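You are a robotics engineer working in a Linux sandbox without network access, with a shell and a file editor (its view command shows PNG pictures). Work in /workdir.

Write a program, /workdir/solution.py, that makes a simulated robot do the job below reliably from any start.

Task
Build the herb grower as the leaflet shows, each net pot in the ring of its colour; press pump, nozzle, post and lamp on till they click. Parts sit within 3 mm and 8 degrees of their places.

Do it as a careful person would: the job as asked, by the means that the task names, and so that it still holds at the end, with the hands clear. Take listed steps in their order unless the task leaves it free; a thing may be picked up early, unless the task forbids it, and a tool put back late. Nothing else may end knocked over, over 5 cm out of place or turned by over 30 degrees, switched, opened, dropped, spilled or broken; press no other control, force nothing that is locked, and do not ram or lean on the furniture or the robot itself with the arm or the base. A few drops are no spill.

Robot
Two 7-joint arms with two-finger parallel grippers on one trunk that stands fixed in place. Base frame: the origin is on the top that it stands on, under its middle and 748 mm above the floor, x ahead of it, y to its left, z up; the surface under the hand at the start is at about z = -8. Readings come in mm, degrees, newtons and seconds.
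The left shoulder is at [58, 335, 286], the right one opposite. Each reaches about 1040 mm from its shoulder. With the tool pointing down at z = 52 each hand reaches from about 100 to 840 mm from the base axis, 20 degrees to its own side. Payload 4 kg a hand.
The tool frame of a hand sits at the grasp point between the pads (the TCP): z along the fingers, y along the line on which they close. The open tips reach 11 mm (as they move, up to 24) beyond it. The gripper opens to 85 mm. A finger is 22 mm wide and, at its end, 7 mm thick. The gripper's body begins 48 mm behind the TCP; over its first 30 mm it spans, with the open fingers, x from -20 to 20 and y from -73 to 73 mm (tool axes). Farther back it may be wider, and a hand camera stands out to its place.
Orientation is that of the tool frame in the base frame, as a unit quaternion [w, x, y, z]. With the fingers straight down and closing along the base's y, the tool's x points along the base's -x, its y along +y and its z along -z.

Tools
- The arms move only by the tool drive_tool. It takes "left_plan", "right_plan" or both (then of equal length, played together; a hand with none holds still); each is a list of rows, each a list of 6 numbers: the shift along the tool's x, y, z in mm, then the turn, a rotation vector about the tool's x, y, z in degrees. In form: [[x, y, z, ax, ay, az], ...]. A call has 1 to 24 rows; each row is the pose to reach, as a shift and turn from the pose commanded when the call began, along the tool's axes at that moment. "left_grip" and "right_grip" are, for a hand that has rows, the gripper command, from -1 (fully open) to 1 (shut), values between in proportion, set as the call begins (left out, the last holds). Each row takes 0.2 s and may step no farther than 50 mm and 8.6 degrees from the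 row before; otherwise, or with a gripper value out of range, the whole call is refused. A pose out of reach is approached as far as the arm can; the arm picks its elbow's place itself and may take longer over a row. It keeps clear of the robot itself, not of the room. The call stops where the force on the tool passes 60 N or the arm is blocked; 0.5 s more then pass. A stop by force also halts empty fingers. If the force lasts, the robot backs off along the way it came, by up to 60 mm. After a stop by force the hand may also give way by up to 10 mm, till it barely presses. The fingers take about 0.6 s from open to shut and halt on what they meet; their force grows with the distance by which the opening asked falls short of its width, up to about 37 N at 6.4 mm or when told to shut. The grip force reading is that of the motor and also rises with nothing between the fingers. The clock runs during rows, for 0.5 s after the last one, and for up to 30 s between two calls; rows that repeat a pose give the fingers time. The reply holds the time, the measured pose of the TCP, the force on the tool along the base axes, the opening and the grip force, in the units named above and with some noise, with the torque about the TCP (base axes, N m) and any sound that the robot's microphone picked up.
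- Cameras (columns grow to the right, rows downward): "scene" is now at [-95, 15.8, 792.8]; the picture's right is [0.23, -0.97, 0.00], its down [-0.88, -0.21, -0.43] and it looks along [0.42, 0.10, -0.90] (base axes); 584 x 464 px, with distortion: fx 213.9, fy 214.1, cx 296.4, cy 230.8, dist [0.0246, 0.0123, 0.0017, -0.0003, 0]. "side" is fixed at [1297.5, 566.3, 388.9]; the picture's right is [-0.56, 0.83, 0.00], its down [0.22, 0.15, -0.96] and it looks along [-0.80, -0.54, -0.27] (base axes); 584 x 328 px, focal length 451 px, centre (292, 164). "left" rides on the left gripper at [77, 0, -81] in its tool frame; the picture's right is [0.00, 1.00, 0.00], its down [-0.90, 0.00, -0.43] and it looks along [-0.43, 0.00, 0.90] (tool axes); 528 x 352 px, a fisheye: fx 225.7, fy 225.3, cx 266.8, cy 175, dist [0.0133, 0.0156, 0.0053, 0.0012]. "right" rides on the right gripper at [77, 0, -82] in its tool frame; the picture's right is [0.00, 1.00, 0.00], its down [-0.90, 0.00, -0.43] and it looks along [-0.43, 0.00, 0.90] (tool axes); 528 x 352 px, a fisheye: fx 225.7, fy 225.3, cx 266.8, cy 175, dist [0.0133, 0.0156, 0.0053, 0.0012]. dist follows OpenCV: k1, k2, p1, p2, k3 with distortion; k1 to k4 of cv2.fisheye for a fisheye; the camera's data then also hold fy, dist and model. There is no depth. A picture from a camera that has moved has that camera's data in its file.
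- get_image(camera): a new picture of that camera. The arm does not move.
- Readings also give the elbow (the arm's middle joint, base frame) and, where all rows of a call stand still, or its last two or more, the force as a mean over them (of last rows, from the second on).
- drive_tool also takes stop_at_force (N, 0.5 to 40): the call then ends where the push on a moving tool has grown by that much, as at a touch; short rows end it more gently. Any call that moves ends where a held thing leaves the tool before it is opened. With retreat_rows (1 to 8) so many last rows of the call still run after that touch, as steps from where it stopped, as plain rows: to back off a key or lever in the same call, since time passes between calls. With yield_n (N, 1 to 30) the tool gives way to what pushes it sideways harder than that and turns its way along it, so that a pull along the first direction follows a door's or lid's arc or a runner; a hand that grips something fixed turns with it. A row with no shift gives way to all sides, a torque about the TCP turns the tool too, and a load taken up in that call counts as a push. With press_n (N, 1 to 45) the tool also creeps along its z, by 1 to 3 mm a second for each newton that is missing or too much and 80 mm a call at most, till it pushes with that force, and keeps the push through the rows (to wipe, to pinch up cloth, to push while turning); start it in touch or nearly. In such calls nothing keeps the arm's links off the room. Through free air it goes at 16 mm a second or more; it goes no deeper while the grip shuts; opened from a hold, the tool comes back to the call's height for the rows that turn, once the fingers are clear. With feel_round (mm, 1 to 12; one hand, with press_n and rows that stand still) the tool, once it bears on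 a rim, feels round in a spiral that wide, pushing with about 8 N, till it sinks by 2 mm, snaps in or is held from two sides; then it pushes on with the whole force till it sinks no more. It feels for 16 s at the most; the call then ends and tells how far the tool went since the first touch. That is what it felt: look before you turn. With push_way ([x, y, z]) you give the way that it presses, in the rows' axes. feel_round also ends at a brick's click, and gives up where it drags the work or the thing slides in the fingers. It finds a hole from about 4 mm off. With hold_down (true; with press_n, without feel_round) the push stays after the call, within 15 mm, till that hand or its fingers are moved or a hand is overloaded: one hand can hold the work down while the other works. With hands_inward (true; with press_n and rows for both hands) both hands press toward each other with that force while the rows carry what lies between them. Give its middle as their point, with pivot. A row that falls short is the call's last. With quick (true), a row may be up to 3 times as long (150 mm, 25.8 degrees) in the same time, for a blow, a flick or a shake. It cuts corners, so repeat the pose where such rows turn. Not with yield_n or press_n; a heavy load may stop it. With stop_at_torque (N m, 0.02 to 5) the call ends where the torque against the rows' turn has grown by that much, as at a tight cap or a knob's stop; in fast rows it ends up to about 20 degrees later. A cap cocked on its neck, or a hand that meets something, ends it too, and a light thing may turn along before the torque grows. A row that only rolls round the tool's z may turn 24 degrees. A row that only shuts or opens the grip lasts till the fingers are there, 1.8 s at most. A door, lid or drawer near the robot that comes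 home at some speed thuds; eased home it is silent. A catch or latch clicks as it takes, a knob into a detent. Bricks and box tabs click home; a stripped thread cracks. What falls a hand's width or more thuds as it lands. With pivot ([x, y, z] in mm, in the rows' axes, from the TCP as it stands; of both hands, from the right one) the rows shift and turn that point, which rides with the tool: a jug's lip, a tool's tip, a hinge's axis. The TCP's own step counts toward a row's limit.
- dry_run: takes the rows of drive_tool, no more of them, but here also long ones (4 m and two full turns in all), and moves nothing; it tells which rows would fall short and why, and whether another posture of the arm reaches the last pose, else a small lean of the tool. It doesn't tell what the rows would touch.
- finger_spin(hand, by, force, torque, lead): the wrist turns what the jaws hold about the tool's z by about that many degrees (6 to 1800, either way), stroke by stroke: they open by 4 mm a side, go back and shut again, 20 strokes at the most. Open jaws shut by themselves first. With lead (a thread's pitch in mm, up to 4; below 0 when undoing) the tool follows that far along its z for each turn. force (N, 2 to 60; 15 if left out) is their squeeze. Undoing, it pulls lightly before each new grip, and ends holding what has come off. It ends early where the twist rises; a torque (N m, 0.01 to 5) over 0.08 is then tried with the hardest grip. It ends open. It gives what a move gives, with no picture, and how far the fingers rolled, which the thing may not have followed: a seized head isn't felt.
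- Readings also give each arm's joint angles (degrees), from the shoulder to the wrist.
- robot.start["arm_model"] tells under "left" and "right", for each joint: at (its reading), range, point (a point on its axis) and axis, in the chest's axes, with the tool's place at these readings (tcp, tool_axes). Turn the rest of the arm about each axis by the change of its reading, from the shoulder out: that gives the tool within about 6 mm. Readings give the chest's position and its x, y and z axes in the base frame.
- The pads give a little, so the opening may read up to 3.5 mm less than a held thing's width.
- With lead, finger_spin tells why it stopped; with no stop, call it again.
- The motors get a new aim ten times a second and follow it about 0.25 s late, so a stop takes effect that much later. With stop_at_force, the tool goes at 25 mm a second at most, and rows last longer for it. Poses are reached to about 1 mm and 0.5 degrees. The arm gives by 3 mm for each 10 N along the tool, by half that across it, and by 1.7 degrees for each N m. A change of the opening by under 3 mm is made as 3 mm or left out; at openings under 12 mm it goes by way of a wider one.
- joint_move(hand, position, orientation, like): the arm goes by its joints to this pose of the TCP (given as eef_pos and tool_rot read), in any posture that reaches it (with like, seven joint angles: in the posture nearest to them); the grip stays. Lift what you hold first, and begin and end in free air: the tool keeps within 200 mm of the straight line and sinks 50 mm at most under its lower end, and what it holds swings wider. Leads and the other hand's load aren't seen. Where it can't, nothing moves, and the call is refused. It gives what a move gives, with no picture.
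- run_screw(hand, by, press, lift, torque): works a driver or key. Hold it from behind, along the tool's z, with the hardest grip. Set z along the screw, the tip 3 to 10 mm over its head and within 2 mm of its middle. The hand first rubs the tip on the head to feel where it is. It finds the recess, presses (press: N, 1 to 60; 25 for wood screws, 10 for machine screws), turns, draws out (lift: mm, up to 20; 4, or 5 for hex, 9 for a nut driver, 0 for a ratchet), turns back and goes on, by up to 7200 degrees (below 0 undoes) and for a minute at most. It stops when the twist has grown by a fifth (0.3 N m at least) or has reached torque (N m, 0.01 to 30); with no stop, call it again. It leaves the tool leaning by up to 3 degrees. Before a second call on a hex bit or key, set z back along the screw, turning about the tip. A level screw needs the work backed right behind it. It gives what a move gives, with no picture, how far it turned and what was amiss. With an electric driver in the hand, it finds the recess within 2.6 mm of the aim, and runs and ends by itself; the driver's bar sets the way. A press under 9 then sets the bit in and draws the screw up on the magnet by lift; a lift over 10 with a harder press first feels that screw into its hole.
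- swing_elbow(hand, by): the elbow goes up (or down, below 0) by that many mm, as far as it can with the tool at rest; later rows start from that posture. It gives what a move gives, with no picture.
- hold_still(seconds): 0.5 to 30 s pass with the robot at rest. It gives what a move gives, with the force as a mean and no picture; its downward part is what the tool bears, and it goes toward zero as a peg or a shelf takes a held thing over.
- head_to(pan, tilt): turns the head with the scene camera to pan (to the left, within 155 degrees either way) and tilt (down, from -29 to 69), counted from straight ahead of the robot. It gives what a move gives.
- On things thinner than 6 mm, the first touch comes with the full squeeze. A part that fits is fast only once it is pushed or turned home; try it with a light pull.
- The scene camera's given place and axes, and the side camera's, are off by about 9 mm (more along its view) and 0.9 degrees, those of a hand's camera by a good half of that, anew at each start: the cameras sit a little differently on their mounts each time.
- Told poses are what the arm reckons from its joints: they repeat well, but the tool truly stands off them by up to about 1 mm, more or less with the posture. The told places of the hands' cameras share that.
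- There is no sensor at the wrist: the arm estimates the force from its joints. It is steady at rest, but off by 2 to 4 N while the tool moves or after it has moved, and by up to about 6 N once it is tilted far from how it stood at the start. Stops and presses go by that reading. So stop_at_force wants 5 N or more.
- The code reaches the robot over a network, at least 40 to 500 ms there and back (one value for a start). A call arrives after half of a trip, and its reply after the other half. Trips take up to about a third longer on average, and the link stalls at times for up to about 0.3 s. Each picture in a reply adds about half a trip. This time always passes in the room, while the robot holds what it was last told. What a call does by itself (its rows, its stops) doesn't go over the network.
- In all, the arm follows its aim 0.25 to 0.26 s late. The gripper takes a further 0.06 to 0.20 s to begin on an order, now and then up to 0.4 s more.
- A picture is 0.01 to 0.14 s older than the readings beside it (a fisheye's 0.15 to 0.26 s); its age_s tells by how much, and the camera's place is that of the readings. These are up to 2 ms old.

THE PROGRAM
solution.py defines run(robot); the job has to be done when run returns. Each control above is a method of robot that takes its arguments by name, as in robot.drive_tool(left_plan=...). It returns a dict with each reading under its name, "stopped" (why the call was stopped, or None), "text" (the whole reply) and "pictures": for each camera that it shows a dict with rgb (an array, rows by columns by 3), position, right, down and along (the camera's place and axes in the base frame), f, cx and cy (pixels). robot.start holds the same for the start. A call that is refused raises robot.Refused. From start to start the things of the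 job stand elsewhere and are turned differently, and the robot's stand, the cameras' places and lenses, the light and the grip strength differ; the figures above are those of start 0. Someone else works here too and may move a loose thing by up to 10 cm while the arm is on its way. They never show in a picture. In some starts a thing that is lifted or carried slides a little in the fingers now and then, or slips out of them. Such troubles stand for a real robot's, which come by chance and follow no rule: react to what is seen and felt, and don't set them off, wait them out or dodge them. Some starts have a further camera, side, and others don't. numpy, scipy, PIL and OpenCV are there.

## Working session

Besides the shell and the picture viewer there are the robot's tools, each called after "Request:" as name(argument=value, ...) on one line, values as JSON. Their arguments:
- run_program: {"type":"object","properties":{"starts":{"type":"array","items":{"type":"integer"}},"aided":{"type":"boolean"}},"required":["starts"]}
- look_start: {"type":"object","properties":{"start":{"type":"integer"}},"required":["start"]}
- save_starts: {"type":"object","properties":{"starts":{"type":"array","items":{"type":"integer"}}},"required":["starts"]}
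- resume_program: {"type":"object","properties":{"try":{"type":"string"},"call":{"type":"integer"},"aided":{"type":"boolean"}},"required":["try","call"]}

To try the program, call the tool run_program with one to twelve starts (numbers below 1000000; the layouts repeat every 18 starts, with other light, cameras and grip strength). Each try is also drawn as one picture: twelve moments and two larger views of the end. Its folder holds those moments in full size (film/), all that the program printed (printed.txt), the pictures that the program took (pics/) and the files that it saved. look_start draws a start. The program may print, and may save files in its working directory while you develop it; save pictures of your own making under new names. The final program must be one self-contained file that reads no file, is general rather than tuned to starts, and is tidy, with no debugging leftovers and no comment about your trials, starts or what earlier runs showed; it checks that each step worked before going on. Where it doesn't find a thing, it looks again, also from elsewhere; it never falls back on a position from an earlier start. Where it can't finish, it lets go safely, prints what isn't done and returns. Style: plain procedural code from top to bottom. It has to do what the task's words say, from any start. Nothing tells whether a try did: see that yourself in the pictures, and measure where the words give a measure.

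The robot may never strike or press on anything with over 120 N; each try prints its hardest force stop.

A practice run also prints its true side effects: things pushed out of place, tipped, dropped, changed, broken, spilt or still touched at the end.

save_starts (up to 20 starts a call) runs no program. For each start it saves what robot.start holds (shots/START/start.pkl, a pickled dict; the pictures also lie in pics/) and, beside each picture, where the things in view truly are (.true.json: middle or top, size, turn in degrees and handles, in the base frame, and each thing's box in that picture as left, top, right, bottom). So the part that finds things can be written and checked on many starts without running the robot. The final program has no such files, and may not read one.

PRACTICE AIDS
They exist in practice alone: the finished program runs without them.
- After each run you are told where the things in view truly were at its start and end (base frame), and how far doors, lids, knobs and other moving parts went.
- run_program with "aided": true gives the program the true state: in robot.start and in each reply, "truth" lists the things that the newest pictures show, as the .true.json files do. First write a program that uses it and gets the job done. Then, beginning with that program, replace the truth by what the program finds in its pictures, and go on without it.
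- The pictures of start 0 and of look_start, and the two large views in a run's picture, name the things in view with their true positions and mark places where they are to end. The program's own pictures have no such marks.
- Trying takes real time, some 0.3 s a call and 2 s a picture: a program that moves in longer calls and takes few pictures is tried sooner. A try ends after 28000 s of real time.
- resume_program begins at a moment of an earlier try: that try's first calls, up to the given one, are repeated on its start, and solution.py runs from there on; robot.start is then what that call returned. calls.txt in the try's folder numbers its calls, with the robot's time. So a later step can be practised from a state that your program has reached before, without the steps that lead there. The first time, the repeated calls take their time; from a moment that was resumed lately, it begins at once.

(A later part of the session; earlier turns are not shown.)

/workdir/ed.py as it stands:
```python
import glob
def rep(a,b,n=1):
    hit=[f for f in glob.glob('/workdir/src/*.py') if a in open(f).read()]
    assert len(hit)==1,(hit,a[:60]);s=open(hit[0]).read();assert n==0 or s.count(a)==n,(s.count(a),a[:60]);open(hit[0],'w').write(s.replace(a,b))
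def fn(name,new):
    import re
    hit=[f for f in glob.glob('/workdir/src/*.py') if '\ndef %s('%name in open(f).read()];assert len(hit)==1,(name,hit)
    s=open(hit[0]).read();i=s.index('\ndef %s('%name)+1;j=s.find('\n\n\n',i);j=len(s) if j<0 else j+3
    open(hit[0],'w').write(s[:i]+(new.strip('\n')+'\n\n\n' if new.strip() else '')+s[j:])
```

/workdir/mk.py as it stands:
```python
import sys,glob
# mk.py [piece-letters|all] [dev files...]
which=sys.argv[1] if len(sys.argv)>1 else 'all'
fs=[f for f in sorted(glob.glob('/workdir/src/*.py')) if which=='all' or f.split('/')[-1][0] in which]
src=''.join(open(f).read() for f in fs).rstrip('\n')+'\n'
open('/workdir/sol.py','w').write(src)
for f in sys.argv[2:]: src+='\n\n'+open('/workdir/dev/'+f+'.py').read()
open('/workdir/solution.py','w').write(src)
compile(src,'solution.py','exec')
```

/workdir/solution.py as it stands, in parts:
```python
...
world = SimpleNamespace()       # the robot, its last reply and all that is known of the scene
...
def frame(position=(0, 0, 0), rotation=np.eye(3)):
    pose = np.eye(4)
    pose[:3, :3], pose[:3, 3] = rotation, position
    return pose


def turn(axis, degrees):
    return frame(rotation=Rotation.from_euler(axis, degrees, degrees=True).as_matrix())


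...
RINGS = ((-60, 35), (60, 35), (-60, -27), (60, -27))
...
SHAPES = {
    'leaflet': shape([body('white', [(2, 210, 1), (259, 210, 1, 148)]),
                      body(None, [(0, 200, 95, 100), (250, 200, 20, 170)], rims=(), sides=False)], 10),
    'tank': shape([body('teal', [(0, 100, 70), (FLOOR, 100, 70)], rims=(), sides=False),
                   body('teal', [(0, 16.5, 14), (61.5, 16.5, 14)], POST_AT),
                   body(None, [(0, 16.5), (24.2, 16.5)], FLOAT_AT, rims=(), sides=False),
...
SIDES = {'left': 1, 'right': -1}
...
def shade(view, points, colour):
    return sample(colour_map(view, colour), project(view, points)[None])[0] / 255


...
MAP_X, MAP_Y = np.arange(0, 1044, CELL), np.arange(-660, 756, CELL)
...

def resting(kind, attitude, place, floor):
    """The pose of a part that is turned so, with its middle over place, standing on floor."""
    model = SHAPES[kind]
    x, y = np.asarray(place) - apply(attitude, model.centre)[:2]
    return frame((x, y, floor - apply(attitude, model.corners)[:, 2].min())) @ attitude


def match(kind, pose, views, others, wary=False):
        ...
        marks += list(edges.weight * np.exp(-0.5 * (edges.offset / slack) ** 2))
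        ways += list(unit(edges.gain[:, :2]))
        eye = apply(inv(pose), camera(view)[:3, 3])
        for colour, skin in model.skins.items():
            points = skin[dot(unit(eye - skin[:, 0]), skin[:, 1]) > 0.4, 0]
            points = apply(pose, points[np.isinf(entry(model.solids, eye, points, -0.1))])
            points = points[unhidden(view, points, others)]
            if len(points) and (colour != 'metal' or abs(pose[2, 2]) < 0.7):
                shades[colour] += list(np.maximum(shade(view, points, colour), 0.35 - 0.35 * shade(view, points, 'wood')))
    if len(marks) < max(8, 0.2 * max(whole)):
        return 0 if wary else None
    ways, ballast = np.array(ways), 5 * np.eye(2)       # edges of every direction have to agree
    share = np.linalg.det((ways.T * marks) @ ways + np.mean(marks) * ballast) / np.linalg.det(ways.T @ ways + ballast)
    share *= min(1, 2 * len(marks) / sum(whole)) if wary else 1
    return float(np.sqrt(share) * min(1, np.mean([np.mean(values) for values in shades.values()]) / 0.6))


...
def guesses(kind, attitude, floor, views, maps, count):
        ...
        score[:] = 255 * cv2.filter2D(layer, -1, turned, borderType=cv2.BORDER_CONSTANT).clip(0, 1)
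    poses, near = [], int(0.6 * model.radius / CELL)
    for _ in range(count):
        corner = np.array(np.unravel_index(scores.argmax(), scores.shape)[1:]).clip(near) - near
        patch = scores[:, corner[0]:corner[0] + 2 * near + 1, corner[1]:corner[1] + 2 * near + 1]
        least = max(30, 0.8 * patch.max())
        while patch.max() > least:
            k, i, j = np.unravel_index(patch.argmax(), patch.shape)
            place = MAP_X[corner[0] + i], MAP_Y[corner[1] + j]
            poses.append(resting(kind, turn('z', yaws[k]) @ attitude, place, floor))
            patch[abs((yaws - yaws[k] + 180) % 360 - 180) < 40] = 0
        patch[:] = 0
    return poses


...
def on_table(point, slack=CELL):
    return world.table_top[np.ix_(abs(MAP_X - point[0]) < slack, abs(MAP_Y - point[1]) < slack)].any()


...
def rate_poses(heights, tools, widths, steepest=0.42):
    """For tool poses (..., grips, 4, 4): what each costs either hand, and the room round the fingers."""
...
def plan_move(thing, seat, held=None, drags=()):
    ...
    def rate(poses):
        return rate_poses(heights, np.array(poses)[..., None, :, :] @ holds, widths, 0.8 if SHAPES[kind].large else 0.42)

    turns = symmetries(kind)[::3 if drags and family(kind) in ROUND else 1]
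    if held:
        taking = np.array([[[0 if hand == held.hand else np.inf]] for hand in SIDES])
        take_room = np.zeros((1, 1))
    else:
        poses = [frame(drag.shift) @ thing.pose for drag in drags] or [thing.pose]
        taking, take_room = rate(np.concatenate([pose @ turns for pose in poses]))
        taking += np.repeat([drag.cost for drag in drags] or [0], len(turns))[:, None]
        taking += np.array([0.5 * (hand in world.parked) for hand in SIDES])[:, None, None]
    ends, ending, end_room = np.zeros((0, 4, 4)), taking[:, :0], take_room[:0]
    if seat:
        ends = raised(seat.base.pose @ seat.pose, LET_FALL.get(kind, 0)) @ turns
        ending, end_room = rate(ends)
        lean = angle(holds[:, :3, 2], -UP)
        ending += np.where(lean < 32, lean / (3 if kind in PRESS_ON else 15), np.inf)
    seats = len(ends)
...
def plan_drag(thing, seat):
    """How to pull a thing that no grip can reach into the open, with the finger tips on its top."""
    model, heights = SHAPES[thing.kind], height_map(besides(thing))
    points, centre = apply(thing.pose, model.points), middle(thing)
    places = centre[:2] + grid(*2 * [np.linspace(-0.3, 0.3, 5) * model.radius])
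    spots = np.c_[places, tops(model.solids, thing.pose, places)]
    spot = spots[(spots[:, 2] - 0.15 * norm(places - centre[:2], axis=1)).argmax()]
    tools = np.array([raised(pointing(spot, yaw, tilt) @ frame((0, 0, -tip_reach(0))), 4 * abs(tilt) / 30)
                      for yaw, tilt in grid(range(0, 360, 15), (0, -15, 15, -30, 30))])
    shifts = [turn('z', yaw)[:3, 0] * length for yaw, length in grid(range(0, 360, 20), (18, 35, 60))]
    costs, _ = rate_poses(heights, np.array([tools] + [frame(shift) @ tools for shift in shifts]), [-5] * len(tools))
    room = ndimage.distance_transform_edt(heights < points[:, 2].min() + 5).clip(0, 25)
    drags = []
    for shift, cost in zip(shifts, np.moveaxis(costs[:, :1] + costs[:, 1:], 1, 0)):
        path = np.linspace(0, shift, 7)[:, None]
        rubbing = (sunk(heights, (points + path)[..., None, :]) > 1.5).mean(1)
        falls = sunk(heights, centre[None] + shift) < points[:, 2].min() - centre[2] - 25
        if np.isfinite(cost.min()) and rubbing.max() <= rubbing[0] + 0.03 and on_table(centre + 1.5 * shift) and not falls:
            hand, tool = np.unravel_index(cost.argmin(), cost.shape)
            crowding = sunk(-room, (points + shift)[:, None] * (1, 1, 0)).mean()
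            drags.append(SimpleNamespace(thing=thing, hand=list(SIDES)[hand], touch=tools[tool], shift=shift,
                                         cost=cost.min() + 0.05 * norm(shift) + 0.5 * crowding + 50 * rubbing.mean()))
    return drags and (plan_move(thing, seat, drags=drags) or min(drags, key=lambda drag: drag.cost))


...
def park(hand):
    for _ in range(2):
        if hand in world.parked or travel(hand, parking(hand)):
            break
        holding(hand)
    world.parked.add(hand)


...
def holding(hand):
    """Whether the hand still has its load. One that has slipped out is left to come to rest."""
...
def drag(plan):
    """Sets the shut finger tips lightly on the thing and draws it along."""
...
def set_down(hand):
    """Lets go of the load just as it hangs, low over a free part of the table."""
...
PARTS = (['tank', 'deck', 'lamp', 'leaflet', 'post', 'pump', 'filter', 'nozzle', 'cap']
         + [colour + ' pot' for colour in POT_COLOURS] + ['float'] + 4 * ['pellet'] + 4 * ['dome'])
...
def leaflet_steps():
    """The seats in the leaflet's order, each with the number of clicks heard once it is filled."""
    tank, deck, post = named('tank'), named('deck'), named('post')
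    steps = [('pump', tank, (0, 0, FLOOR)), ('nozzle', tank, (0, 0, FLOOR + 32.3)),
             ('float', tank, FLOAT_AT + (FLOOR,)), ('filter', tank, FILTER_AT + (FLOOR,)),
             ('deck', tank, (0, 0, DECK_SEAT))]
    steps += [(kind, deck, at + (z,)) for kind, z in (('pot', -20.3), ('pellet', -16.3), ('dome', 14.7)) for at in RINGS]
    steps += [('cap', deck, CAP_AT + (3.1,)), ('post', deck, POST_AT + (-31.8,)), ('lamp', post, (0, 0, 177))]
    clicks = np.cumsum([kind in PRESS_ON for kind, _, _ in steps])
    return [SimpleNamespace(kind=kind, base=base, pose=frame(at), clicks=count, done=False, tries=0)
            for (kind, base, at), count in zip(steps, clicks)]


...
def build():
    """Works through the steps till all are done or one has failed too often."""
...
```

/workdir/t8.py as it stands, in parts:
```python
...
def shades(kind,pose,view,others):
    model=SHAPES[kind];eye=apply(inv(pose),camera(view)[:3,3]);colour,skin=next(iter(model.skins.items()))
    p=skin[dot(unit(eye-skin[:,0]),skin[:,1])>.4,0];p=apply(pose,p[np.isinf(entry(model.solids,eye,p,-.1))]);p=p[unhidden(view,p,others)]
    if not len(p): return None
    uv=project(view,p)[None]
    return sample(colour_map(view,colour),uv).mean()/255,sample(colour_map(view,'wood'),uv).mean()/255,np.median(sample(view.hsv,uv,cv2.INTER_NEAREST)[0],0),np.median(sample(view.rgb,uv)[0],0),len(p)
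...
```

```bash
cd /workdir && python - <<'E'
from ed import *
rep("""                shades[colour] += list(np.maximum(shade(view, points, colour), 0.35 - 0.35 * shade(view, points, 'wood')))
""","""                not_table = 1 - shade(view, points, 'wood')
                shades[colour] += list(np.maximum(shade(view, points, colour), 0.35 * not_table))
""")
rep("""        return rate_poses(heights, np.array(poses)[..., None, :, :] @ holds, widths, 0.8 if SHAPES[kind].large else 0.42)
""","""        tools = np.array(poses)[..., None, :, :] @ holds
        return rate_poses(heights, tools, widths, 0.8 if SHAPES[kind].large else 0.42)
""")
rep("""        if np.isfinite(cost.min()) and rubbing.max() <= rubbing[0] + 0.03 and on_table(centre + 1.5 * shift) and not falls:
""","""        stays_up = on_table(centre + 1.5 * shift) and not falls
        if np.isfinite(cost.min()) and rubbing.max() <= rubbing[0] + 0.03 and stays_up:
""")
rep("""    steps += [(kind, deck, at + (z,)) for kind, z in (('pot', -20.3), ('pellet', -16.3), ('dome', 14.7)) for at in RINGS]
""","""    for kind, z in ('pot', -20.3), ('pellet', -16.3), ('dome', 14.7):
        steps += [(kind, deck, at + (z,)) for at in RINGS]
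""")
rep('''def resting(kind, attitude, place, floor):
    """The pose of a part that is turned so, with its middle over place, standing on floor."""
    model = SHAPES[kind]
    x, y = np.asarray(place) - apply''','''def resting(kind, attitude, spot, floor):
    """The pose of a part that is turned so, with its middle over spot, standing on floor."""
    model = SHAPES[kind]
    x, y = np.asarray(spot) - apply''')
rep("""            place = MAP_X[corner[0] + i], MAP_Y[corner[1] + j]
            poses.append(resting(kind, turn('z', yaws[k]) @ attitude, place, floor))""","""            spot = MAP_X[corner[0] + i], MAP_Y[corner[1] + j]
            poses.append(resting(kind, turn('z', yaws[k]) @ attitude, spot, floor))""")
rep("poses = [frame(drag.shift) @ thing.pose for drag in drags] or","poses = [frame(pull.shift) @ thing.pose for pull in drags] or")
rep("np.repeat([drag.cost for drag in drags] or [0]","np.repeat([pull.cost for pull in drags] or [0]")
rep("min(drags, key=lambda drag: drag.cost)","min(drags, key=lambda pull: pull.cost)")
fn('run','''def leave():
    """Sets down what is still held and takes both hands clear."""
    for hand in SIDES:
        with suppress(world.robot.Refused):
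            if holding(hand):
                set_down(hand)
            park(hand)


def run(robot):
    ahead = frame((550, 100, 0))        # where the search for a thing that has not been seen yet begins
    vars(world).update(
        robot=robot, reply=robot.start, clicks=0, parked={'right'}, chance=np.random.default_rng(0),
        table=-5.0, table_top=np.ones((len(MAP_X), len(MAP_Y)), bool),
        mount={hand: frame() for hand in SIDES}, casts={hand: [] for hand in SIDES},
        held={hand: None for hand in SIDES}, failures={hand: [] for hand in SIDES},
        things=[SimpleNamespace(kind=kind, pose=None, seat=None, mark=0, missed=False, last_pose=ahead)
                for kind in PARTS])
    world.steps = leaflet_steps()
    build()
    leave()
    undone = [seat.kind for seat in world.steps if not seat.done]
    print('Not done: ' + ', '.join(undone) if undone else 'The herb grower is built.')''')
E
python mk.py all && awk 'length>120' solution.py; tail -45 solution.py; grep -n "open(\|pickle\|truth\|print" solution.py; rm -rf old/src21; cp -r src old/src21; cp solution.py old/clean21.py
```

```text
        confirm(plan.thing, seat, plan.hand)
    elif plan.end[2, 2] < 0.9:      # laid on its side, it may have rolled
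        search(plan.thing)


def build():
    """Works through the steps till all are done or one has failed too often."""
    for _ in range(3):
        if any(named(kind).pose is None for kind in ('tank', 'deck', 'leaflet')):
            survey()
    while named('leaflet').pose is not None:
        seat = next((seat for seat in world.steps if not seat.done), None)
        if seat is None or seat.tries >= MOST_TRIES:
            return
        seat.tries += 1
        with suppress(world.robot.Refused):
            if seat.kind == 'pot' or (seat.kind in ('deck', 'post') and seat.tries == 1):
                inspect(seat)
            else:
                install(seat)


def leave():
    """Sets down what is still held and takes both hands clear."""
    for hand in SIDES:
        with suppress(world.robot.Refused):
            if holding(hand):
                set_down(hand)
            park(hand)


def run(robot):
    ahead = frame((550, 100, 0))        # where the search for a thing that has not been seen yet begins
    vars(world).update(
        robot=robot, reply=robot.start, clicks=0, parked={'right'}, chance=np.random.default_rng(0),
        table=-5.0, table_top=np.ones((len(MAP_X), len(MAP_Y)), bool),
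        mount={hand: frame() for hand in SIDES}, casts={hand: [] for hand in SIDES},
        held={hand: None for hand in SIDES}, failures={hand: [] for hand in SIDES},
        things=[SimpleNamespace(kind=kind, pose=None, seat=None, mark=0, missed=False, last_pose=ahead)
                for kind in PARTS])
    world.steps = leaflet_steps()
    build()
    leave()
    undone = [seat.kind for seat in world.steps if not seat.done]
    print('Not done: ' + ', '.join(undone) if undone else 'The herb grower is built.')
693:    """Poses at which the part's footprint fills a patch of its colour, at count places at most."""
810:    if kind == 'leaflet':       # its print has many edges on which a fit can catch
907:    """The colour that is printed round each hole of the deck."""
1685:    print('Not done: ' + ', '.join(undone) if undone else 'The herb grower is built.')
```

Request:
run_program(starts=[97,101,103,104,106,107,91,92,95,98,100,105])

```text
start 97: the program ran to its end; ended at 1218 s after 545 calls; force stops 0; side effects: none; picture: runs/021_start97/film.png
truly, at the start (base frame, mm): herb grower tank middle [462.0, 36.0, 31.0], turned 100.0 degrees; filter block middle [557.0, 361.0, 13.0], turned -155.0 degrees; level float middle [432.0, 296.0, 37.0], turned -168.0 degrees; planting deck middle [275.0, 387.0, 11.0], turned -91.0 degrees; green net pot middle [524.0, 487.0, 19.0], turned 6.0 degrees; peat pellet middle [587.0, 80.0, 23.0], turned -171.0 degrees; seedling dome middle [538.0, 282.0, 13.0], turned 94.0 degrees; yellow net pot middle [537.0, 422.0, 19.0], turned 12.0 degrees; peat pellet middle [471.0, 305.0, 23.0], turned -168.0 degrees; seedling dome middle [496.0, 197.0, 13.0], turned 177.0 degrees; purple net pot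 middle [584.0, -118.0, 19.0], turned 38.0 degrees; peat pellet middle [639.0, -90.0, 23.0], turned 13.0 degrees; seedling dome middle [491.0, -111.0, 13.0], turned 102.0 degrees; red net pot middle [583.0, 217.0, 19.0], turned 144.0 degrees; peat pellet middle [602.0, 31.0, 23.0], turned 112.0 degrees; seedling dome middle [417.0, 196.0, 13.0], turned -174.0 degrees
truly, at the end (base frame, mm): herb grower tank middle [464.0, 37.0, 31.0], turned 100.0 degrees; filter block middle [484.0, 3.0, 17.0], turned 100.0 degrees; level float middle [433.0, 31.0, 41.0], turned 175.0 degrees; planting deck middle [478.0, 40.0, 72.0], turned 100.0 degrees; green net pot middle [516.0, -15.0, 60.0], turned -27.0 degrees; peat pellet middle [433.0, 93.0, 68.0], turned -143.0 degrees; seedling dome middle [494.0, 104.0, 89.0], turned 143.0 degrees; yellow net pot middle [494.0, 104.0, 60.0], turned -10.0 degrees; peat pellet middle [455.0, -26.0, 68.0], turned -160.0 degrees; seedling dome middle [516.0, -15.0, 89.0], turned -129.0 degrees; purple net pot middle [455.0, -26.0, 60.0], turned 26.0 degrees; peat pellet middle [494.0, 104.0, 68.0], turned 59.0 degrees; seedling dome middle [455.0, -26.0, 89.0], turned 147.0 degrees; red net pot middle [433.0, 93.0, 60.0], turned 116.0 degrees; peat pellet middle [516.0, -14.0, 68.0], turned 146.0 degrees; seedling dome middle [433.0, 92.0, 89.0], turned 26.0 degrees
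The herb grower is built.

start 101: the program ran to its end; ended at 1002 s after 570 calls; force stops 0; side effects: none; picture: runs/021_start101/film.png
truly, at the start (base frame, mm): herb grower tank middle [431.0, 16.0, 27.0], turned 99.0 degrees; filter block middle [599.0, 336.0, 9.0], turned 180.0 degrees; level float middle [460.0, 277.0, 33.0], turned -175.0 degrees; planting deck middle [307.0, 350.0, 7.0], turned -4.0 degrees; green net pot middle [583.0, 476.0, 15.0], turned 1.0 degrees; peat pellet middle [597.0, -61.0, 19.0], turned -12.0 degrees; seedling dome middle [559.0, 262.0, 9.0], turned 96.0 degrees; yellow net pot middle [591.0, 391.0, 15.0], turned 4.0 degrees; peat pellet middle [500.0, 281.0, 19.0], turned -175.0 degrees; seedling dome middle [524.0, 178.0, 9.0], turned -147.0 degrees; purple net pot middle [557.0, -132.0, 15.0], turned 6.0 degrees; peat pellet middle [613.0, 1.0, 19.0], turned -138.0 degrees; seedling dome middle [469.0, -134.0, 9.0], turned 95.0 degrees; red net pot middle [595.0, 205.0, 15.0], turned 4.0 degrees; peat pellet middle [610.0, -115.0, 19.0], turned 87.0 degrees; seedling dome middle [433.0, 176.0, 9.0], turned -180.0 degrees
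truly, at the end (base frame, mm): herb grower tank middle [433.0, 14.0, 27.0], turned 99.0 degrees; filter block middle [453.0, -21.0, 13.0], turned -81.0 degrees; level float middle [403.0, 9.0, 37.0], turned 46.0 degrees; planting deck middle [447.0, 16.0, 68.0], turned 99.0 degrees; green net pot middle [484.0, -40.0, 56.0], turned 38.0 degrees; peat pellet middle [466.0, 80.0, 64.0], turned -48.0 degrees; seedling dome middle [485.0, -40.0, 85.0], turned 65.0 degrees; yellow net pot middle [466.0, 79.0, 56.0], turned 64.0 degrees; peat pellet middle [422.0, -49.0, 64.0], turned -77.0 degrees; seedling dome middle [467.0, 79.0, 85.0], turned -45.0 degrees; purple net pot middle [422.0, -49.0, 56.0], turned 63.0 degrees; peat pellet middle [404.0, 70.0, 64.0], turned -14.0 degrees; seedling dome middle [422.0, -49.0, 85.0], turned -174.0 degrees; red net pot middle [404.0, 69.0, 56.0], turned 134.0 degrees; peat pellet middle [484.0, -39.0, 64.0], turned 131.0 degrees; seedling dome middle [404.0, 69.0, 85.0], turned 50.0 degrees
The herb grower is built.

start 103: the program ran to its end; ended at 1066 s after 551 calls; force stops 0; side effects: none; picture: runs/021_start103/film.png
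truly, at the start (base frame, mm): herb grower tank middle [400.0, -74.0, 27.0], turned 75.0 degrees; filter block middle [642.0, 69.0, 9.0], turned 107.0 degrees; level float middle [512.0, 163.0, 33.0], turned 168.0 degrees; planting deck middle [367.0, 294.0, 7.0], turned 13.0 degrees; green net pot middle [687.0, 306.0, 15.0], turned 8.0 degrees; peat pellet middle [567.0, -115.0, 19.0], turned 134.0 degrees; seedling dome middle [599.0, 135.0, 9.0], turned 78.0 degrees; yellow net pot middle [670.0, 231.0, 15.0], turned -10.0 degrees; peat pellet middle [658.0, 172.0, 19.0], turned 88.0 degrees; seedling dome middle [524.0, 69.0, 9.0], turned 168.0 degrees; purple net pot middle [478.0, -265.0, 15.0], turned -30.0 degrees; peat pellet middle [545.0, -173.0, 19.0], turned 79.0 degrees; seedling dome middle [400.0, -232.0, 9.0], turned 78.0 degrees; red net pot middle [584.0, 67.0, 15.0], turned -12.0 degrees; peat pellet middle [540.0, -273.0, 19.0], turned -45.0 degrees; seedling dome middle [434.0, 80.0, 9.0], turned 164.0 degrees
truly, at the end (base frame, mm): herb grower tank middle [401.0, -76.0, 27.0], turned 76.0 degrees; filter block middle [406.0, -116.0, 13.0], turned 76.0 degrees; level float middle [372.0, -68.0, 37.0], turned 148.0 degrees; planting deck middle [415.0, -80.0, 68.0], turned 76.0 degrees; green net pot middle [427.0, -146.0, 56.0], turned 59.0 degrees; peat pellet middle [427.0, -145.0, 64.0], turned 163.0 degrees; seedling dome middle [428.0, -146.0, 85.0], turned -2.0 degrees; yellow net pot middle [457.0, -28.0, 56.0], turned -51.0 degrees; peat pellet middle [367.0, -131.0, 64.0], turned 109.0 degrees; seedling dome middle [367.0, -131.0, 85.0], turned 45.0 degrees; purple net pot middle [367.0, -131.0, 56.0], turned 67.0 degrees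; peat pellet middle [396.0, -14.0, 64.0], turned -27.0 degrees; seedling dome middle [457.0, -29.0, 85.0], turned 162.0 degrees; red net pot middle [397.0, -13.0, 56.0], turned -142.0 degrees; peat pellet middle [457.0, -28.0, 64.0], turned 26.0 degrees; seedling dome middle [397.0, -13.0, 85.0], turned 32.0 degrees
The herb grower is built.

start 104: the program ran to its end; ended at 899 s after 530 calls; force stops 0; side effects: none; picture: runs/021_start104/film.png
truly, at the start (base frame, mm): herb grower tank middle [488.0, 102.0, 30.0], turned 55.0 degrees; filter block middle [792.0, 182.0, 12.0], turned -128.0 degrees; level float middle [744.0, 213.0, 36.0], turned 144.0 degrees; planting deck middle [565.0, 493.0, 9.0], turned 121.0 degrees; green net pot middle [899.0, 340.0, 18.0], turned -43.0 degrees; peat pellet middle [585.0, -22.0, 21.0], turned -35.0 degrees; seedling dome middle [799.0, 245.0, 11.0], turned 54.0 degrees; yellow net pot middle [835.0, 304.0, 18.0], turned -36.0 degrees; peat pellet middle [710.0, 278.0, 21.0], turned 151.0 degrees; seedling dome middle [647.0, 191.0, 11.0], turned 152.0 degrees; purple net pot middle [468.0, -129.0, 18.0], turned -132.0 degrees; peat pellet middle [658.0, 13.0, 21.0], turned 41.0 degrees; seedling dome middle [428.0, -40.0, 11.0], turned 55.0 degrees; red net pot middle [716.0, 158.0, 18.0], turned -32.0 degrees; peat pellet middle [550.0, -105.0, 21.0], turned 43.0 degrees; seedling dome middle [581.0, 231.0, 11.0], turned -150.0 degrees
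truly, at the end (base frame, mm): herb grower tank middle [490.0, 102.0, 30.0], turned 54.0 degrees; filter block middle [480.0, 63.0, 16.0], turned 54.0 degrees; level float middle [465.0, 119.0, 40.0], turned -148.0 degrees; planting deck middle [502.0, 94.0, 70.0], turned 54.0 degrees; green net pot middle [489.0, 30.0, 59.0], turned -140.0 degrees; peat pellet middle [439.0, 65.0, 66.0], turned -108.0 degrees; seedling dome middle [558.0, 126.0, 87.0], turned -33.0 degrees; yellow net pot middle [558.0, 127.0, 59.0], turned -128.0 degrees; peat pellet middle [508.0, 163.0, 66.0], turned -36.0 degrees; seedling dome middle [439.0, 66.0, 87.0], turned -35.0 degrees; purple net pot middle [439.0, 66.0, 59.0], turned -147.0 degrees; peat pellet middle [558.0, 127.0, 66.0], turned -30.0 degrees; seedling dome middle [489.0, 30.0, 87.0], turned -147.0 degrees; red net pot middle [509.0, 163.0, 59.0], turned -129.0 degrees; peat pellet middle [489.0, 30.0, 66.0], turned 121.0 degrees; seedling dome middle [509.0, 163.0, 87.0], turned -110.0 degrees
The herb grower is built.

start 106: the program ran to its end; ended at 860 s after 489 calls; force stops 0; side effects: none; picture: runs/021_start106/film.png
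truly, at the start (base frame, mm): herb grower tank middle [451.0, -15.0, 25.0], turned 74.0 degrees; filter block middle [696.0, 231.0, 7.0], turned 170.0 degrees; level float middle [685.0, 131.0, 31.0], turned -37.0 degrees; planting deck middle [423.0, 360.0, 4.0], turned 80.0 degrees; green net pot middle [704.0, 378.0, 13.0], turned 65.0 degrees; peat pellet middle [612.0, -220.0, 16.0], turned 97.0 degrees; seedling dome middle [633.0, 199.0, 6.0], turned 84.0 degrees; yellow net pot middle [695.0, 299.0, 13.0], turned -1.0 degrees; peat pellet middle [585.0, 214.0, 16.0], turned 174.0 degrees; seedling dome middle [566.0, 125.0, 6.0], turned 174.0 degrees; purple net pot middle [535.0, -183.0, 13.0], turned -6.0 degrees; peat pellet middle [565.0, -245.0, 16.0], turned -35.0 degrees; seedling dome middle [475.0, -188.0, 6.0], turned 84.0 degrees; red net pot middle [627.0, 129.0, 13.0], turned -6.0 degrees; peat pellet middle [605.0, -46.0, 16.0], turned 0.0 degrees; seedling dome middle [506.0, 131.0, 6.0], turned 174.0 degrees
truly, at the end (base frame, mm): herb grower tank middle [454.0, -17.0, 25.0], turned 74.0 degrees; filter block middle [457.0, -57.0, 11.0], turned 74.0 degrees; level float middle [425.0, -9.0, 35.0], turned -43.0 degrees; planting deck middle [467.0, -21.0, 65.0], turned 74.0 degrees; green net pot middle [478.0, -87.0, 54.0], turned 82.0 degrees; peat pellet middle [478.0, -87.0, 61.0], turned 143.0 degrees; seedling dome middle [510.0, 29.0, 82.0], turned -180.0 degrees; yellow net pot middle [510.0, 29.0, 54.0], turned 8.0 degrees; peat pellet middle [417.0, -70.0, 61.0], turned 130.0 degrees; seedling dome middle [478.0, -87.0, 82.0], turned -164.0 degrees; purple net pot middle [417.0, -69.0, 54.0], turned -33.0 degrees; peat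 pellet middle [510.0, 29.0, 61.0], turned -4.0 degrees; seedling dome middle [418.0, -69.0, 82.0], turned 138.0 degrees; red net pot middle [450.0, 46.0, 54.0], turned 47.0 degrees; peat pellet middle [450.0, 46.0, 61.0], turned 33.0 degrees; seedling dome middle [450.0, 46.0, 82.0], turned 126.0 degrees
The herb grower is built.

start 107: the program ran to its end; ended at 1042 s after 579 calls; force stops 0; side effects: none; picture: runs/021_start107/film.png
truly, at the start (base frame, mm): herb grower tank middle [459.0, -92.0, 32.0], turned 78.0 degrees; filter block middle [657.0, 75.0, 14.0], turned 21.0 degrees; level float middle [476.0, 188.0, 38.0], turned 152.0 degrees; planting deck middle [268.0, 328.0, 11.0], turned -179.0 degrees; green net pot middle [672.0, 302.0, 20.0], turned -14.0 degrees; peat pellet middle [586.0, -97.0, 23.0], turned 172.0 degrees; seedling dome middle [629.0, 153.0, 13.0], turned 79.0 degrees; yellow net pot middle [669.0, 218.0, 20.0], turned 5.0 degrees; peat pellet middle [548.0, 184.0, 23.0], turned 161.0 degrees; seedling dome middle [537.0, 61.0, 13.0], turned 172.0 degrees; purple net pot middle [511.0, -275.0, 20.0], turned -20.0 degrees; peat pellet middle [582.0, -194.0, 23.0], turned 20.0 degrees; seedling dome middle [435.0, -247.0, 13.0], turned 82.0 degrees; red net pot middle [598.0, 63.0, 20.0], turned -8.0 degrees; peat pellet middle [573.0, -284.0, 23.0], turned -60.0 degrees; seedling dome middle [451.0, 59.0, 13.0], turned 176.0 degrees
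truly, at the end (base frame, mm): herb grower tank middle [461.0, -95.0, 32.0], turned 78.0 degrees; filter block middle [467.0, -135.0, 18.0], turned -102.0 degrees; level float middle [432.0, -89.0, 42.0], turned 148.0 degrees; planting deck middle [475.0, -98.0, 72.0], turned 78.0 degrees; green net pot middle [490.0, -163.0, 61.0], turned -51.0 degrees; peat pellet middle [513.0, -46.0, 68.0], turned -18.0 degrees; seedling dome middle [514.0, -46.0, 89.0], turned 66.0 degrees; yellow net pot middle [514.0, -46.0, 61.0], turned -49.0 degrees; peat pellet middle [428.0, -151.0, 68.0], turned 110.0 degrees; seedling dome middle [429.0, -151.0, 89.0], turned 16.0 degrees; purple net pot middle [429.0, -151.0, 61.0], turned -111.0 degrees; peat pellet middle [490.0, -162.0, 68.0], turned 160.0 degrees; seedling dome middle [490.0, -163.0, 89.0], turned 101.0 degrees; red net pot middle [453.0, -32.0, 61.0], turned 42.0 degrees; peat pellet middle [453.0, -32.0, 68.0], turned 97.0 degrees; seedling dome middle [452.0, -31.0, 89.0], turned -156.0 degrees
The herb grower is built.

start 91: the program ran to its end; ended at 1091 s after 616 calls; force stops 0; side effects: none; picture: runs/021_start91/film.png
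truly, at the start (base frame, mm): herb grower tank middle [444.0, 68.0, 29.0], turned 45.0 degrees; filter block middle [759.0, 121.0, 11.0], turned 160.0 degrees; level float middle [620.0, 285.0, 35.0], turned 50.0 degrees; planting deck middle [606.0, 480.0, 9.0], turned -121.0 degrees; green net pot middle [852.0, 252.0, 17.0], turned -36.0 degrees; peat pellet middle [567.0, -39.0, 21.0], turned 140.0 degrees; seedling dome middle [706.0, 144.0, 11.0], turned 50.0 degrees; yellow net pot middle [791.0, 202.0, 17.0], turned -55.0 degrees; peat pellet middle [669.0, 102.0, 21.0], turned 145.0 degrees; seedling dome middle [609.0, 121.0, 11.0], turned 140.0 degrees; purple net pot middle [424.0, -142.0, 17.0], turned -41.0 degrees; peat pellet middle [541.0, -70.0, 21.0], turned 140.0 degrees; seedling dome middle [468.0, -187.0, 11.0], turned 58.0 degrees; red net pot middle [707.0, 65.0, 17.0], turned -124.0 degrees; peat pellet middle [511.0, -132.0, 21.0], turned -179.0 degrees; seedling dome middle [563.0, 159.0, 11.0], turned 140.0 degrees
truly, at the end (base frame, mm): herb grower tank middle [446.0, 66.0, 29.0], turned 45.0 degrees; filter block middle [429.0, 29.0, 15.0], turned -135.0 degrees; level float middle [424.0, 88.0, 39.0], turned 71.0 degrees; planting deck middle [456.0, 56.0, 70.0], turned 45.0 degrees; green net pot middle [433.0, -6.0, 58.0], turned -141.0 degrees; peat pellet middle [474.0, 123.0, 66.0], turned 121.0 degrees; seedling dome middle [518.0, 80.0, 87.0], turned 150.0 degrees; yellow net pot middle [518.0, 79.0, 58.0], turned -141.0 degrees; peat pellet middle [517.0, 80.0, 66.0], turned 20.0 degrees; seedling dome middle [388.0, 36.0, 87.0], turned 37.0 degrees; purple net pot middle [388.0, 37.0, 58.0], turned -54.0 degrees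; peat pellet middle [388.0, 37.0, 66.0], turned 164.0 degrees; seedling dome middle [433.0, -6.0, 87.0], turned -150.0 degrees; red net pot middle [473.0, 122.0, 58.0], turned -110.0 degrees; peat pellet middle [433.0, -6.0, 66.0], turned 138.0 degrees; seedling dome middle [474.0, 123.0, 87.0], turned 32.0 degrees
The herb grower is built.

start 92: the program ran to its end; ended at 1054 s after 604 calls; force stops 0; side effects: none; picture: runs/021_start92/film.png
truly, at the start (base frame, mm): herb grower tank middle [538.0, -131.0, 33.0], turned 96.0 degrees; filter block middle [648.0, 186.0, 15.0], turned -174.0 degrees; level float middle [541.0, 148.0, 39.0], turned -169.0 degrees; planting deck middle [299.0, 219.0, 12.0], turned -159.0 degrees; green net pot middle [632.0, 322.0, 21.0], turned -7.0 degrees; peat pellet middle [691.0, -131.0, 24.0], turned 120.0 degrees; seedling dome middle [636.0, 130.0, 14.0], turned 96.0 degrees; yellow net pot middle [646.0, 241.0, 21.0], turned 5.0 degrees; peat pellet middle [695.0, -38.0, 24.0], turned -84.0 degrees; seedling dome middle [582.0, 32.0, 14.0], turned -169.0 degrees; purple net pot middle [646.0, -298.0, 21.0], turned 4.0 degrees; peat pellet middle [705.0, -218.0, 24.0], turned -104.0 degrees; seedling dome middle [556.0, -283.0, 14.0], turned 99.0 degrees; red net pot middle [654.0, 68.0, 21.0], turned 2.0 degrees; peat pellet middle [710.0, -290.0, 24.0], turned -96.0 degrees; seedling dome middle [520.0, 23.0, 14.0], turned -173.0 degrees
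truly, at the end (base frame, mm): herb grower tank middle [542.0, -132.0, 33.0], turned 97.0 degrees; filter block middle [560.0, -167.0, 19.0], turned 97.0 degrees; level float middle [512.0, -135.0, 43.0], turned 157.0 degrees; planting deck middle [556.0, -131.0, 73.0], turned 97.0 degrees; green net pot middle [591.0, -187.0, 62.0], turned -88.0 degrees; peat pellet middle [591.0, -187.0, 69.0], turned 118.0 degrees; seedling dome middle [577.0, -68.0, 90.0], turned 173.0 degrees; yellow net pot middle [577.0, -68.0, 62.0], turned -152.0 degrees; peat pellet middle [577.0, -68.0, 69.0], turned -87.0 degrees; seedling dome middle [591.0, -187.0, 90.0], turned 62.0 degrees; purple net pot middle [529.0, -194.0, 62.0], turned 38.0 degrees; peat pellet middle [515.0, -76.0, 69.0], turned -144.0 degrees; seedling dome middle [529.0, -194.0, 90.0], turned 160.0 degrees; red net pot middle [515.0, -76.0, 62.0], turned 39.0 degrees; peat pellet middle [529.0, -194.0, 69.0], turned -94.0 degrees; seedling dome middle [515.0, -76.0, 90.0], turned 33.0 degrees
The herb grower is built.

start 95: the program ran to its end; ended at 829 s after 494 calls; force stops 0; side effects: none; picture: runs/021_start95/film.png
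truly, at the start (base frame, mm): herb grower tank middle [515.0, -139.0, 31.0], turned 95.0 degrees; filter block middle [629.0, 192.0, 13.0], turned -168.0 degrees; level float middle [446.0, 107.0, 37.0], turned -167.0 degrees; planting deck middle [356.0, 230.0, 11.0], turned 106.0 degrees; green net pot middle [589.0, 331.0, 19.0], turned 8.0 degrees; peat pellet middle [643.0, -97.0, 23.0], turned -165.0 degrees; seedling dome middle [586.0, 127.0, 13.0], turned 103.0 degrees; yellow net pot middle [607.0, 252.0, 19.0], turned 14.0 degrees; peat pellet middle [535.0, 126.0, 23.0], turned -167.0 degrees; seedling dome middle [555.0, 25.0, 13.0], turned -165.0 degrees; purple net pot middle [658.0, -285.0, 19.0], turned 37.0 degrees; peat pellet middle [696.0, -217.0, 23.0], turned 39.0 degrees; seedling dome middle [683.0, -150.0, 13.0], turned -178.0 degrees; red net pot middle [632.0, 69.0, 19.0], turned -69.0 degrees; peat pellet middle [710.0, -259.0, 23.0], turned 95.0 degrees; seedling dome middle [488.0, 10.0, 13.0], turned 178.0 degrees
truly, at the end (base frame, mm): herb grower tank middle [518.0, -141.0, 31.0], turned 95.0 degrees; filter block middle [535.0, -177.0, 17.0], turned 95.0 degrees; level float middle [488.0, -144.0, 41.0], turned 102.0 degrees; planting deck middle [532.0, -140.0, 72.0], turned 95.0 degrees; green net pot middle [565.0, -197.0, 60.0], turned -92.0 degrees; peat pellet middle [504.0, -204.0, 68.0], turned -139.0 degrees; seedling dome middle [554.0, -77.0, 89.0], turned -102.0 degrees; yellow net pot middle [554.0, -77.0, 60.0], turned 54.0 degrees; peat pellet middle [554.0, -77.0, 68.0], turned -122.0 degrees; seedling dome middle [504.0, -203.0, 89.0], turned 169.0 degrees; purple net pot middle [504.0, -204.0, 60.0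], turned -61.0 degrees; peat pellet middle [493.0, -84.0, 68.0], turned 98.0 degrees; seedling dome middle [566.0, -197.0, 89.0], turned -153.0 degrees; red net pot middle [493.0, -84.0, 60.0], turned -115.0 degrees; peat pellet middle [566.0, -198.0, 68.0], turned 135.0 degrees; seedling dome middle [493.0, -84.0, 89.0], turned 152.0 degrees
The herb grower is built.

start 98: the program ran to its end; ended at 957 s after 523 calls; force stops 0; side effects: none; picture: runs/021_start98/film.png
truly, at the start (base frame, mm): herb grower tank middle [537.0, -169.0, 28.0], turned 103.0 degrees; filter block middle [661.0, 106.0, 10.0], turned 20.0 degrees; level float middle [451.0, 87.0, 34.0], turned -164.0 degrees; planting deck middle [268.0, 181.0, 8.0], turned -96.0 degrees; green net pot middle [617.0, 265.0, 16.0], turned 5.0 degrees; peat pellet middle [684.0, -141.0, 20.0], turned 171.0 degrees; seedling dome middle [609.0, 81.0, 10.0], turned 102.0 degrees; yellow net pot middle [645.0, 178.0, 16.0], turned 16.0 degrees; peat pellet middle [558.0, 80.0, 20.0], turned -168.0 degrees; seedling dome middle [567.0, -10.0, 10.0], turned -168.0 degrees; purple net pot middle [657.0, -338.0, 16.0], turned 23.0 degrees; peat pellet middle [704.0, -272.0, 20.0], turned 20.0 degrees; seedling dome middle [573.0, -335.0, 10.0], turned 102.0 degrees; red net pot middle [645.0, 23.0, 16.0], turned -11.0 degrees; peat pellet middle [734.0, -353.0, 20.0], turned 107.0 degrees; seedling dome middle [495.0, -26.0, 10.0], turned -168.0 degrees
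truly, at the end (base frame, mm): herb grower tank middle [541.0, -168.0, 28.0], turned 104.0 degrees; filter block middle [564.0, -201.0, 14.0], turned 104.0 degrees; level float middle [512.0, -176.0, 38.0], turned 139.0 degrees; planting deck middle [555.0, -165.0, 69.0], turned 104.0 degrees; green net pot middle [596.0, -218.0, 57.0], turned -42.0 degrees; peat pellet middle [596.0, -218.0, 65.0], turned -72.0 degrees; seedling dome middle [568.0, -100.0, 86.0], turned -43.0 degrees; yellow net pot middle [568.0, -100.0, 57.0], turned -1.0 degrees; peat pellet middle [535.0, -231.0, 65.0], turned -124.0 degrees; seedling dome middle [596.0, -218.0, 86.0], turned 38.0 degrees; purple net pot middle [536.0, -232.0, 57.0], turned -75.0 degrees; peat pellet middle [508.0, -116.0, 65.0], turned -60.0 degrees; seedling dome middle [508.0, -116.0, 86.0], turned 97.0 degrees; red net pot middle [508.0, -116.0, 57.0], turned -109.0 degrees; peat pellet middle [568.0, -100.0, 65.0], turned 33.0 degrees; seedling dome middle [536.0, -232.0, 86.0], turned -163.0 degrees
The herb grower is built.

start 100: the program ran to its end; ended at 893 s after 495 calls; force stops 0; side effects: none; picture: runs/021_start100/film.png
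truly, at the start (base frame, mm): herb grower tank middle [468.0, 31.0, 30.0], turned 106.0 degrees; filter block middle [610.0, 359.0, 12.0], turned 180.0 degrees; level float middle [474.0, 291.0, 36.0], turned -170.0 degrees; planting deck middle [335.0, 381.0, 10.0], turned 90.0 degrees; green net pot middle [590.0, 479.0, 18.0], turned 15.0 degrees; peat pellet middle [643.0, -49.0, 22.0], turned 162.0 degrees; seedling dome middle [565.0, 297.0, 12.0], turned 100.0 degrees; yellow net pot middle [585.0, 412.0, 18.0], turned 10.0 degrees; peat pellet middle [514.0, 298.0, 22.0], turned -170.0 degrees; seedling dome middle [534.0, 194.0, 12.0], turned -168.0 degrees; purple net pot middle [599.0, -136.0, 18.0], turned 2.0 degrees; peat pellet middle [611.0, 17.0, 22.0], turned -84.0 degrees; seedling dome middle [516.0, -118.0, 12.0], turned 100.0 degrees; red net pot middle [615.0, 237.0, 18.0], turned 15.0 degrees; peat pellet middle [674.0, -127.0, 22.0], turned -146.0 degrees; seedling dome middle [459.0, 186.0, 12.0], turned -169.0 degrees
truly, at the end (base frame, mm): herb grower tank middle [470.0, 31.0, 30.0], turned 107.0 degrees; filter block middle [495.0, 0.0, 16.0], turned 107.0 degrees; level float middle [442.0, 23.0, 40.0], turned 17.0 degrees; planting deck middle [483.0, 36.0, 71.0], turned 107.0 degrees; green net pot middle [527.0, -15.0, 59.0], turned 31.0 degrees; peat pellet middle [493.0, 101.0, 67.0], turned -90.0 degrees; seedling dome middle [527.0, -15.0, 88.0], turned 139.0 degrees; yellow net pot middle [493.0, 101.0, 59.0], turned -103.0 degrees; peat pellet middle [468.0, -31.0, 67.0], turned -168.0 degrees; seedling dome middle [493.0, 101.0, 88.0], turned -148.0 degrees; purple net pot middle [467.0, -31.0, 59.0], turned -28.0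 degrees; peat pellet middle [433.0, 84.0, 67.0], turned 175.0 degrees; seedling dome middle [467.0, -30.0, 88.0], turned -99.0 degrees; red net pot middle [433.0, 84.0, 59.0], turned 8.0 degrees; peat pellet middle [527.0, -15.0, 67.0], turned -11.0 degrees; seedling dome middle [432.0, 84.0, 88.0], turned -177.0 degrees
The herb grower is built.

start 105: the program ran to its end; ended at 885 s after 519 calls; force stops 0; side effects: none; picture: runs/021_start105/film.png
truly, at the start (base frame, mm): herb grower tank middle [508.0, -100.0, 34.0], turned 80.0 degrees; filter block middle [712.0, 84.0, 16.0], turned 87.0 degrees; level float middle [677.0, -115.0, 40.0], turned 53.0 degrees; planting deck middle [329.0, 315.0, 14.0], turned 50.0 degrees; green net pot middle [739.0, 314.0, 22.0], turned -5.0 degrees; peat pellet middle [635.0, -56.0, 26.0], turned 161.0 degrees; seedling dome middle [661.0, 127.0, 16.0], turned 79.0 degrees; yellow net pot middle [711.0, 200.0, 22.0], turned -34.0 degrees; peat pellet middle [609.0, 148.0, 26.0], turned 164.0 degrees; seedling dome middle [588.0, 59.0, 16.0], turned 169.0 degrees; purple net pot middle [531.0, -245.0, 22.0], turned -11.0 degrees; peat pellet middle [614.0, -165.0, 26.0], turned 171.0 degrees; seedling dome middle [470.0, -244.0, 16.0], turned 79.0 degrees; red net pot middle [649.0, 58.0, 22.0], turned -11.0 degrees; peat pellet middle [576.0, -291.0, 26.0], turned -77.0 degrees; seedling dome middle [527.0, 67.0, 16.0], turned 163.0 degrees
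truly, at the end (base frame, mm): herb grower tank middle [509.0, -102.0, 34.0], turned 80.0 degrees; filter block middle [516.0, -141.0, 20.0], turned 81.0 degrees; level float middle [479.0, -97.0, 44.0], turned 44.0 degrees; planting deck middle [523.0, -105.0, 75.0], turned 80.0 degrees; green net pot middle [540.0, -167.0, 63.0], turned -50.0 degrees; peat pellet middle [559.0, -50.0, 71.0], turned -165.0 degrees; seedling dome middle [559.0, -51.0, 92.0], turned -110.0 degrees; yellow net pot middle [559.0, -50.0, 63.0], turned 67.0 degrees; peat pellet middle [479.0, -157.0, 71.0], turned -129.0 degrees; seedling dome middle [540.0, -167.0, 92.0], turned 112.0 degrees; purple net pot middle [479.0, -158.0, 63.0], turned -60.0 degrees; peat pellet middle [539.0, -168.0, 71.0], turned -147.0 degrees; seedling dome middle [479.0, -158.0, 92.0], turned -156.0 degrees; red net pot middle [499.0, -39.0, 63.0], turned 0.0 degrees; peat pellet middle [499.0, -39.0, 71.0], turned 24.0 degrees; seedling dome middle [499.0, -39.0, 92.0], turned 109.0 degrees
The herb grower is built.
```

```bash
cd /workdir && ls runs/021_start97 runs/021_start97/film | head -40; head -c 600 runs/021_start97/calls.txt; echo; for s in 97 101 103 104 106 107 91 92 95 98 100 105; do echo "== $s: $(grep -ci 'snap' runs/021_start$s/calls.txt) snaps"; grep -i 'thud\|pop\|crack\|left the\|leaves\|slip\|refus\|block' runs/021_start$s/calls.txt | cut -c1-200; done; ls runs/021_start97/pics | tail -4
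```

```text
runs/021_start97:
calls.txt
film
film.png
pics
printed.txt
solution.py

runs/021_start97/film:
00_0s.png
01_45s.png
02_76s.png
03_151s.png
04_232s.png
05_294s.png
06_413s.png
07_515s.png
08_711s.png
09_978s.png
10_1084s.png
11_1218s.png
1 1.4 s drive_tool
2 3.0 s drive_tool
3 7.7 s drive_tool
4 10.5 s swing_elbow
5 13.4 s drive_tool
6 13.9 s get_image
7 17.4 s drive_tool
8 17.9 s get_image
9 22.6 s drive_tool
10 23.1 s get_image
11 26.5 s drive_tool
12 27.0 s get_image
13 30.6 s drive_tool
14 31.1 s get_image
15 34.0 s drive_tool
16 34.5 s get_image
17 38.7 s drive_tool
18 39.2 s get_image
19 44.6 s drive_tool
20 48.3 s drive_tool
21 50.9 s swing_elbow
22 51.4 s get_image
23 55.0 s drive_tool
24 55.5 s get_image
25 58.7 s drive_tool
26 59.1 s get_image
27 63.0 s drive_tool
28 63.5 s get_image
29 67.1 s drive_tool
30 67.5 s ge
== 97: 0 snaps
== 101: 0 snaps
== 103: 0 snaps
== 104: 0 snaps
== 106: 0 snaps
== 107: 0 snaps
== 91: 0 snaps
== 92: 0 snaps
== 95: 0 snaps
== 98: 0 snaps
== 100: 0 snaps
== 105: 0 snaps
585_left.json
585_left.png
596_left.json
596_left.png
```

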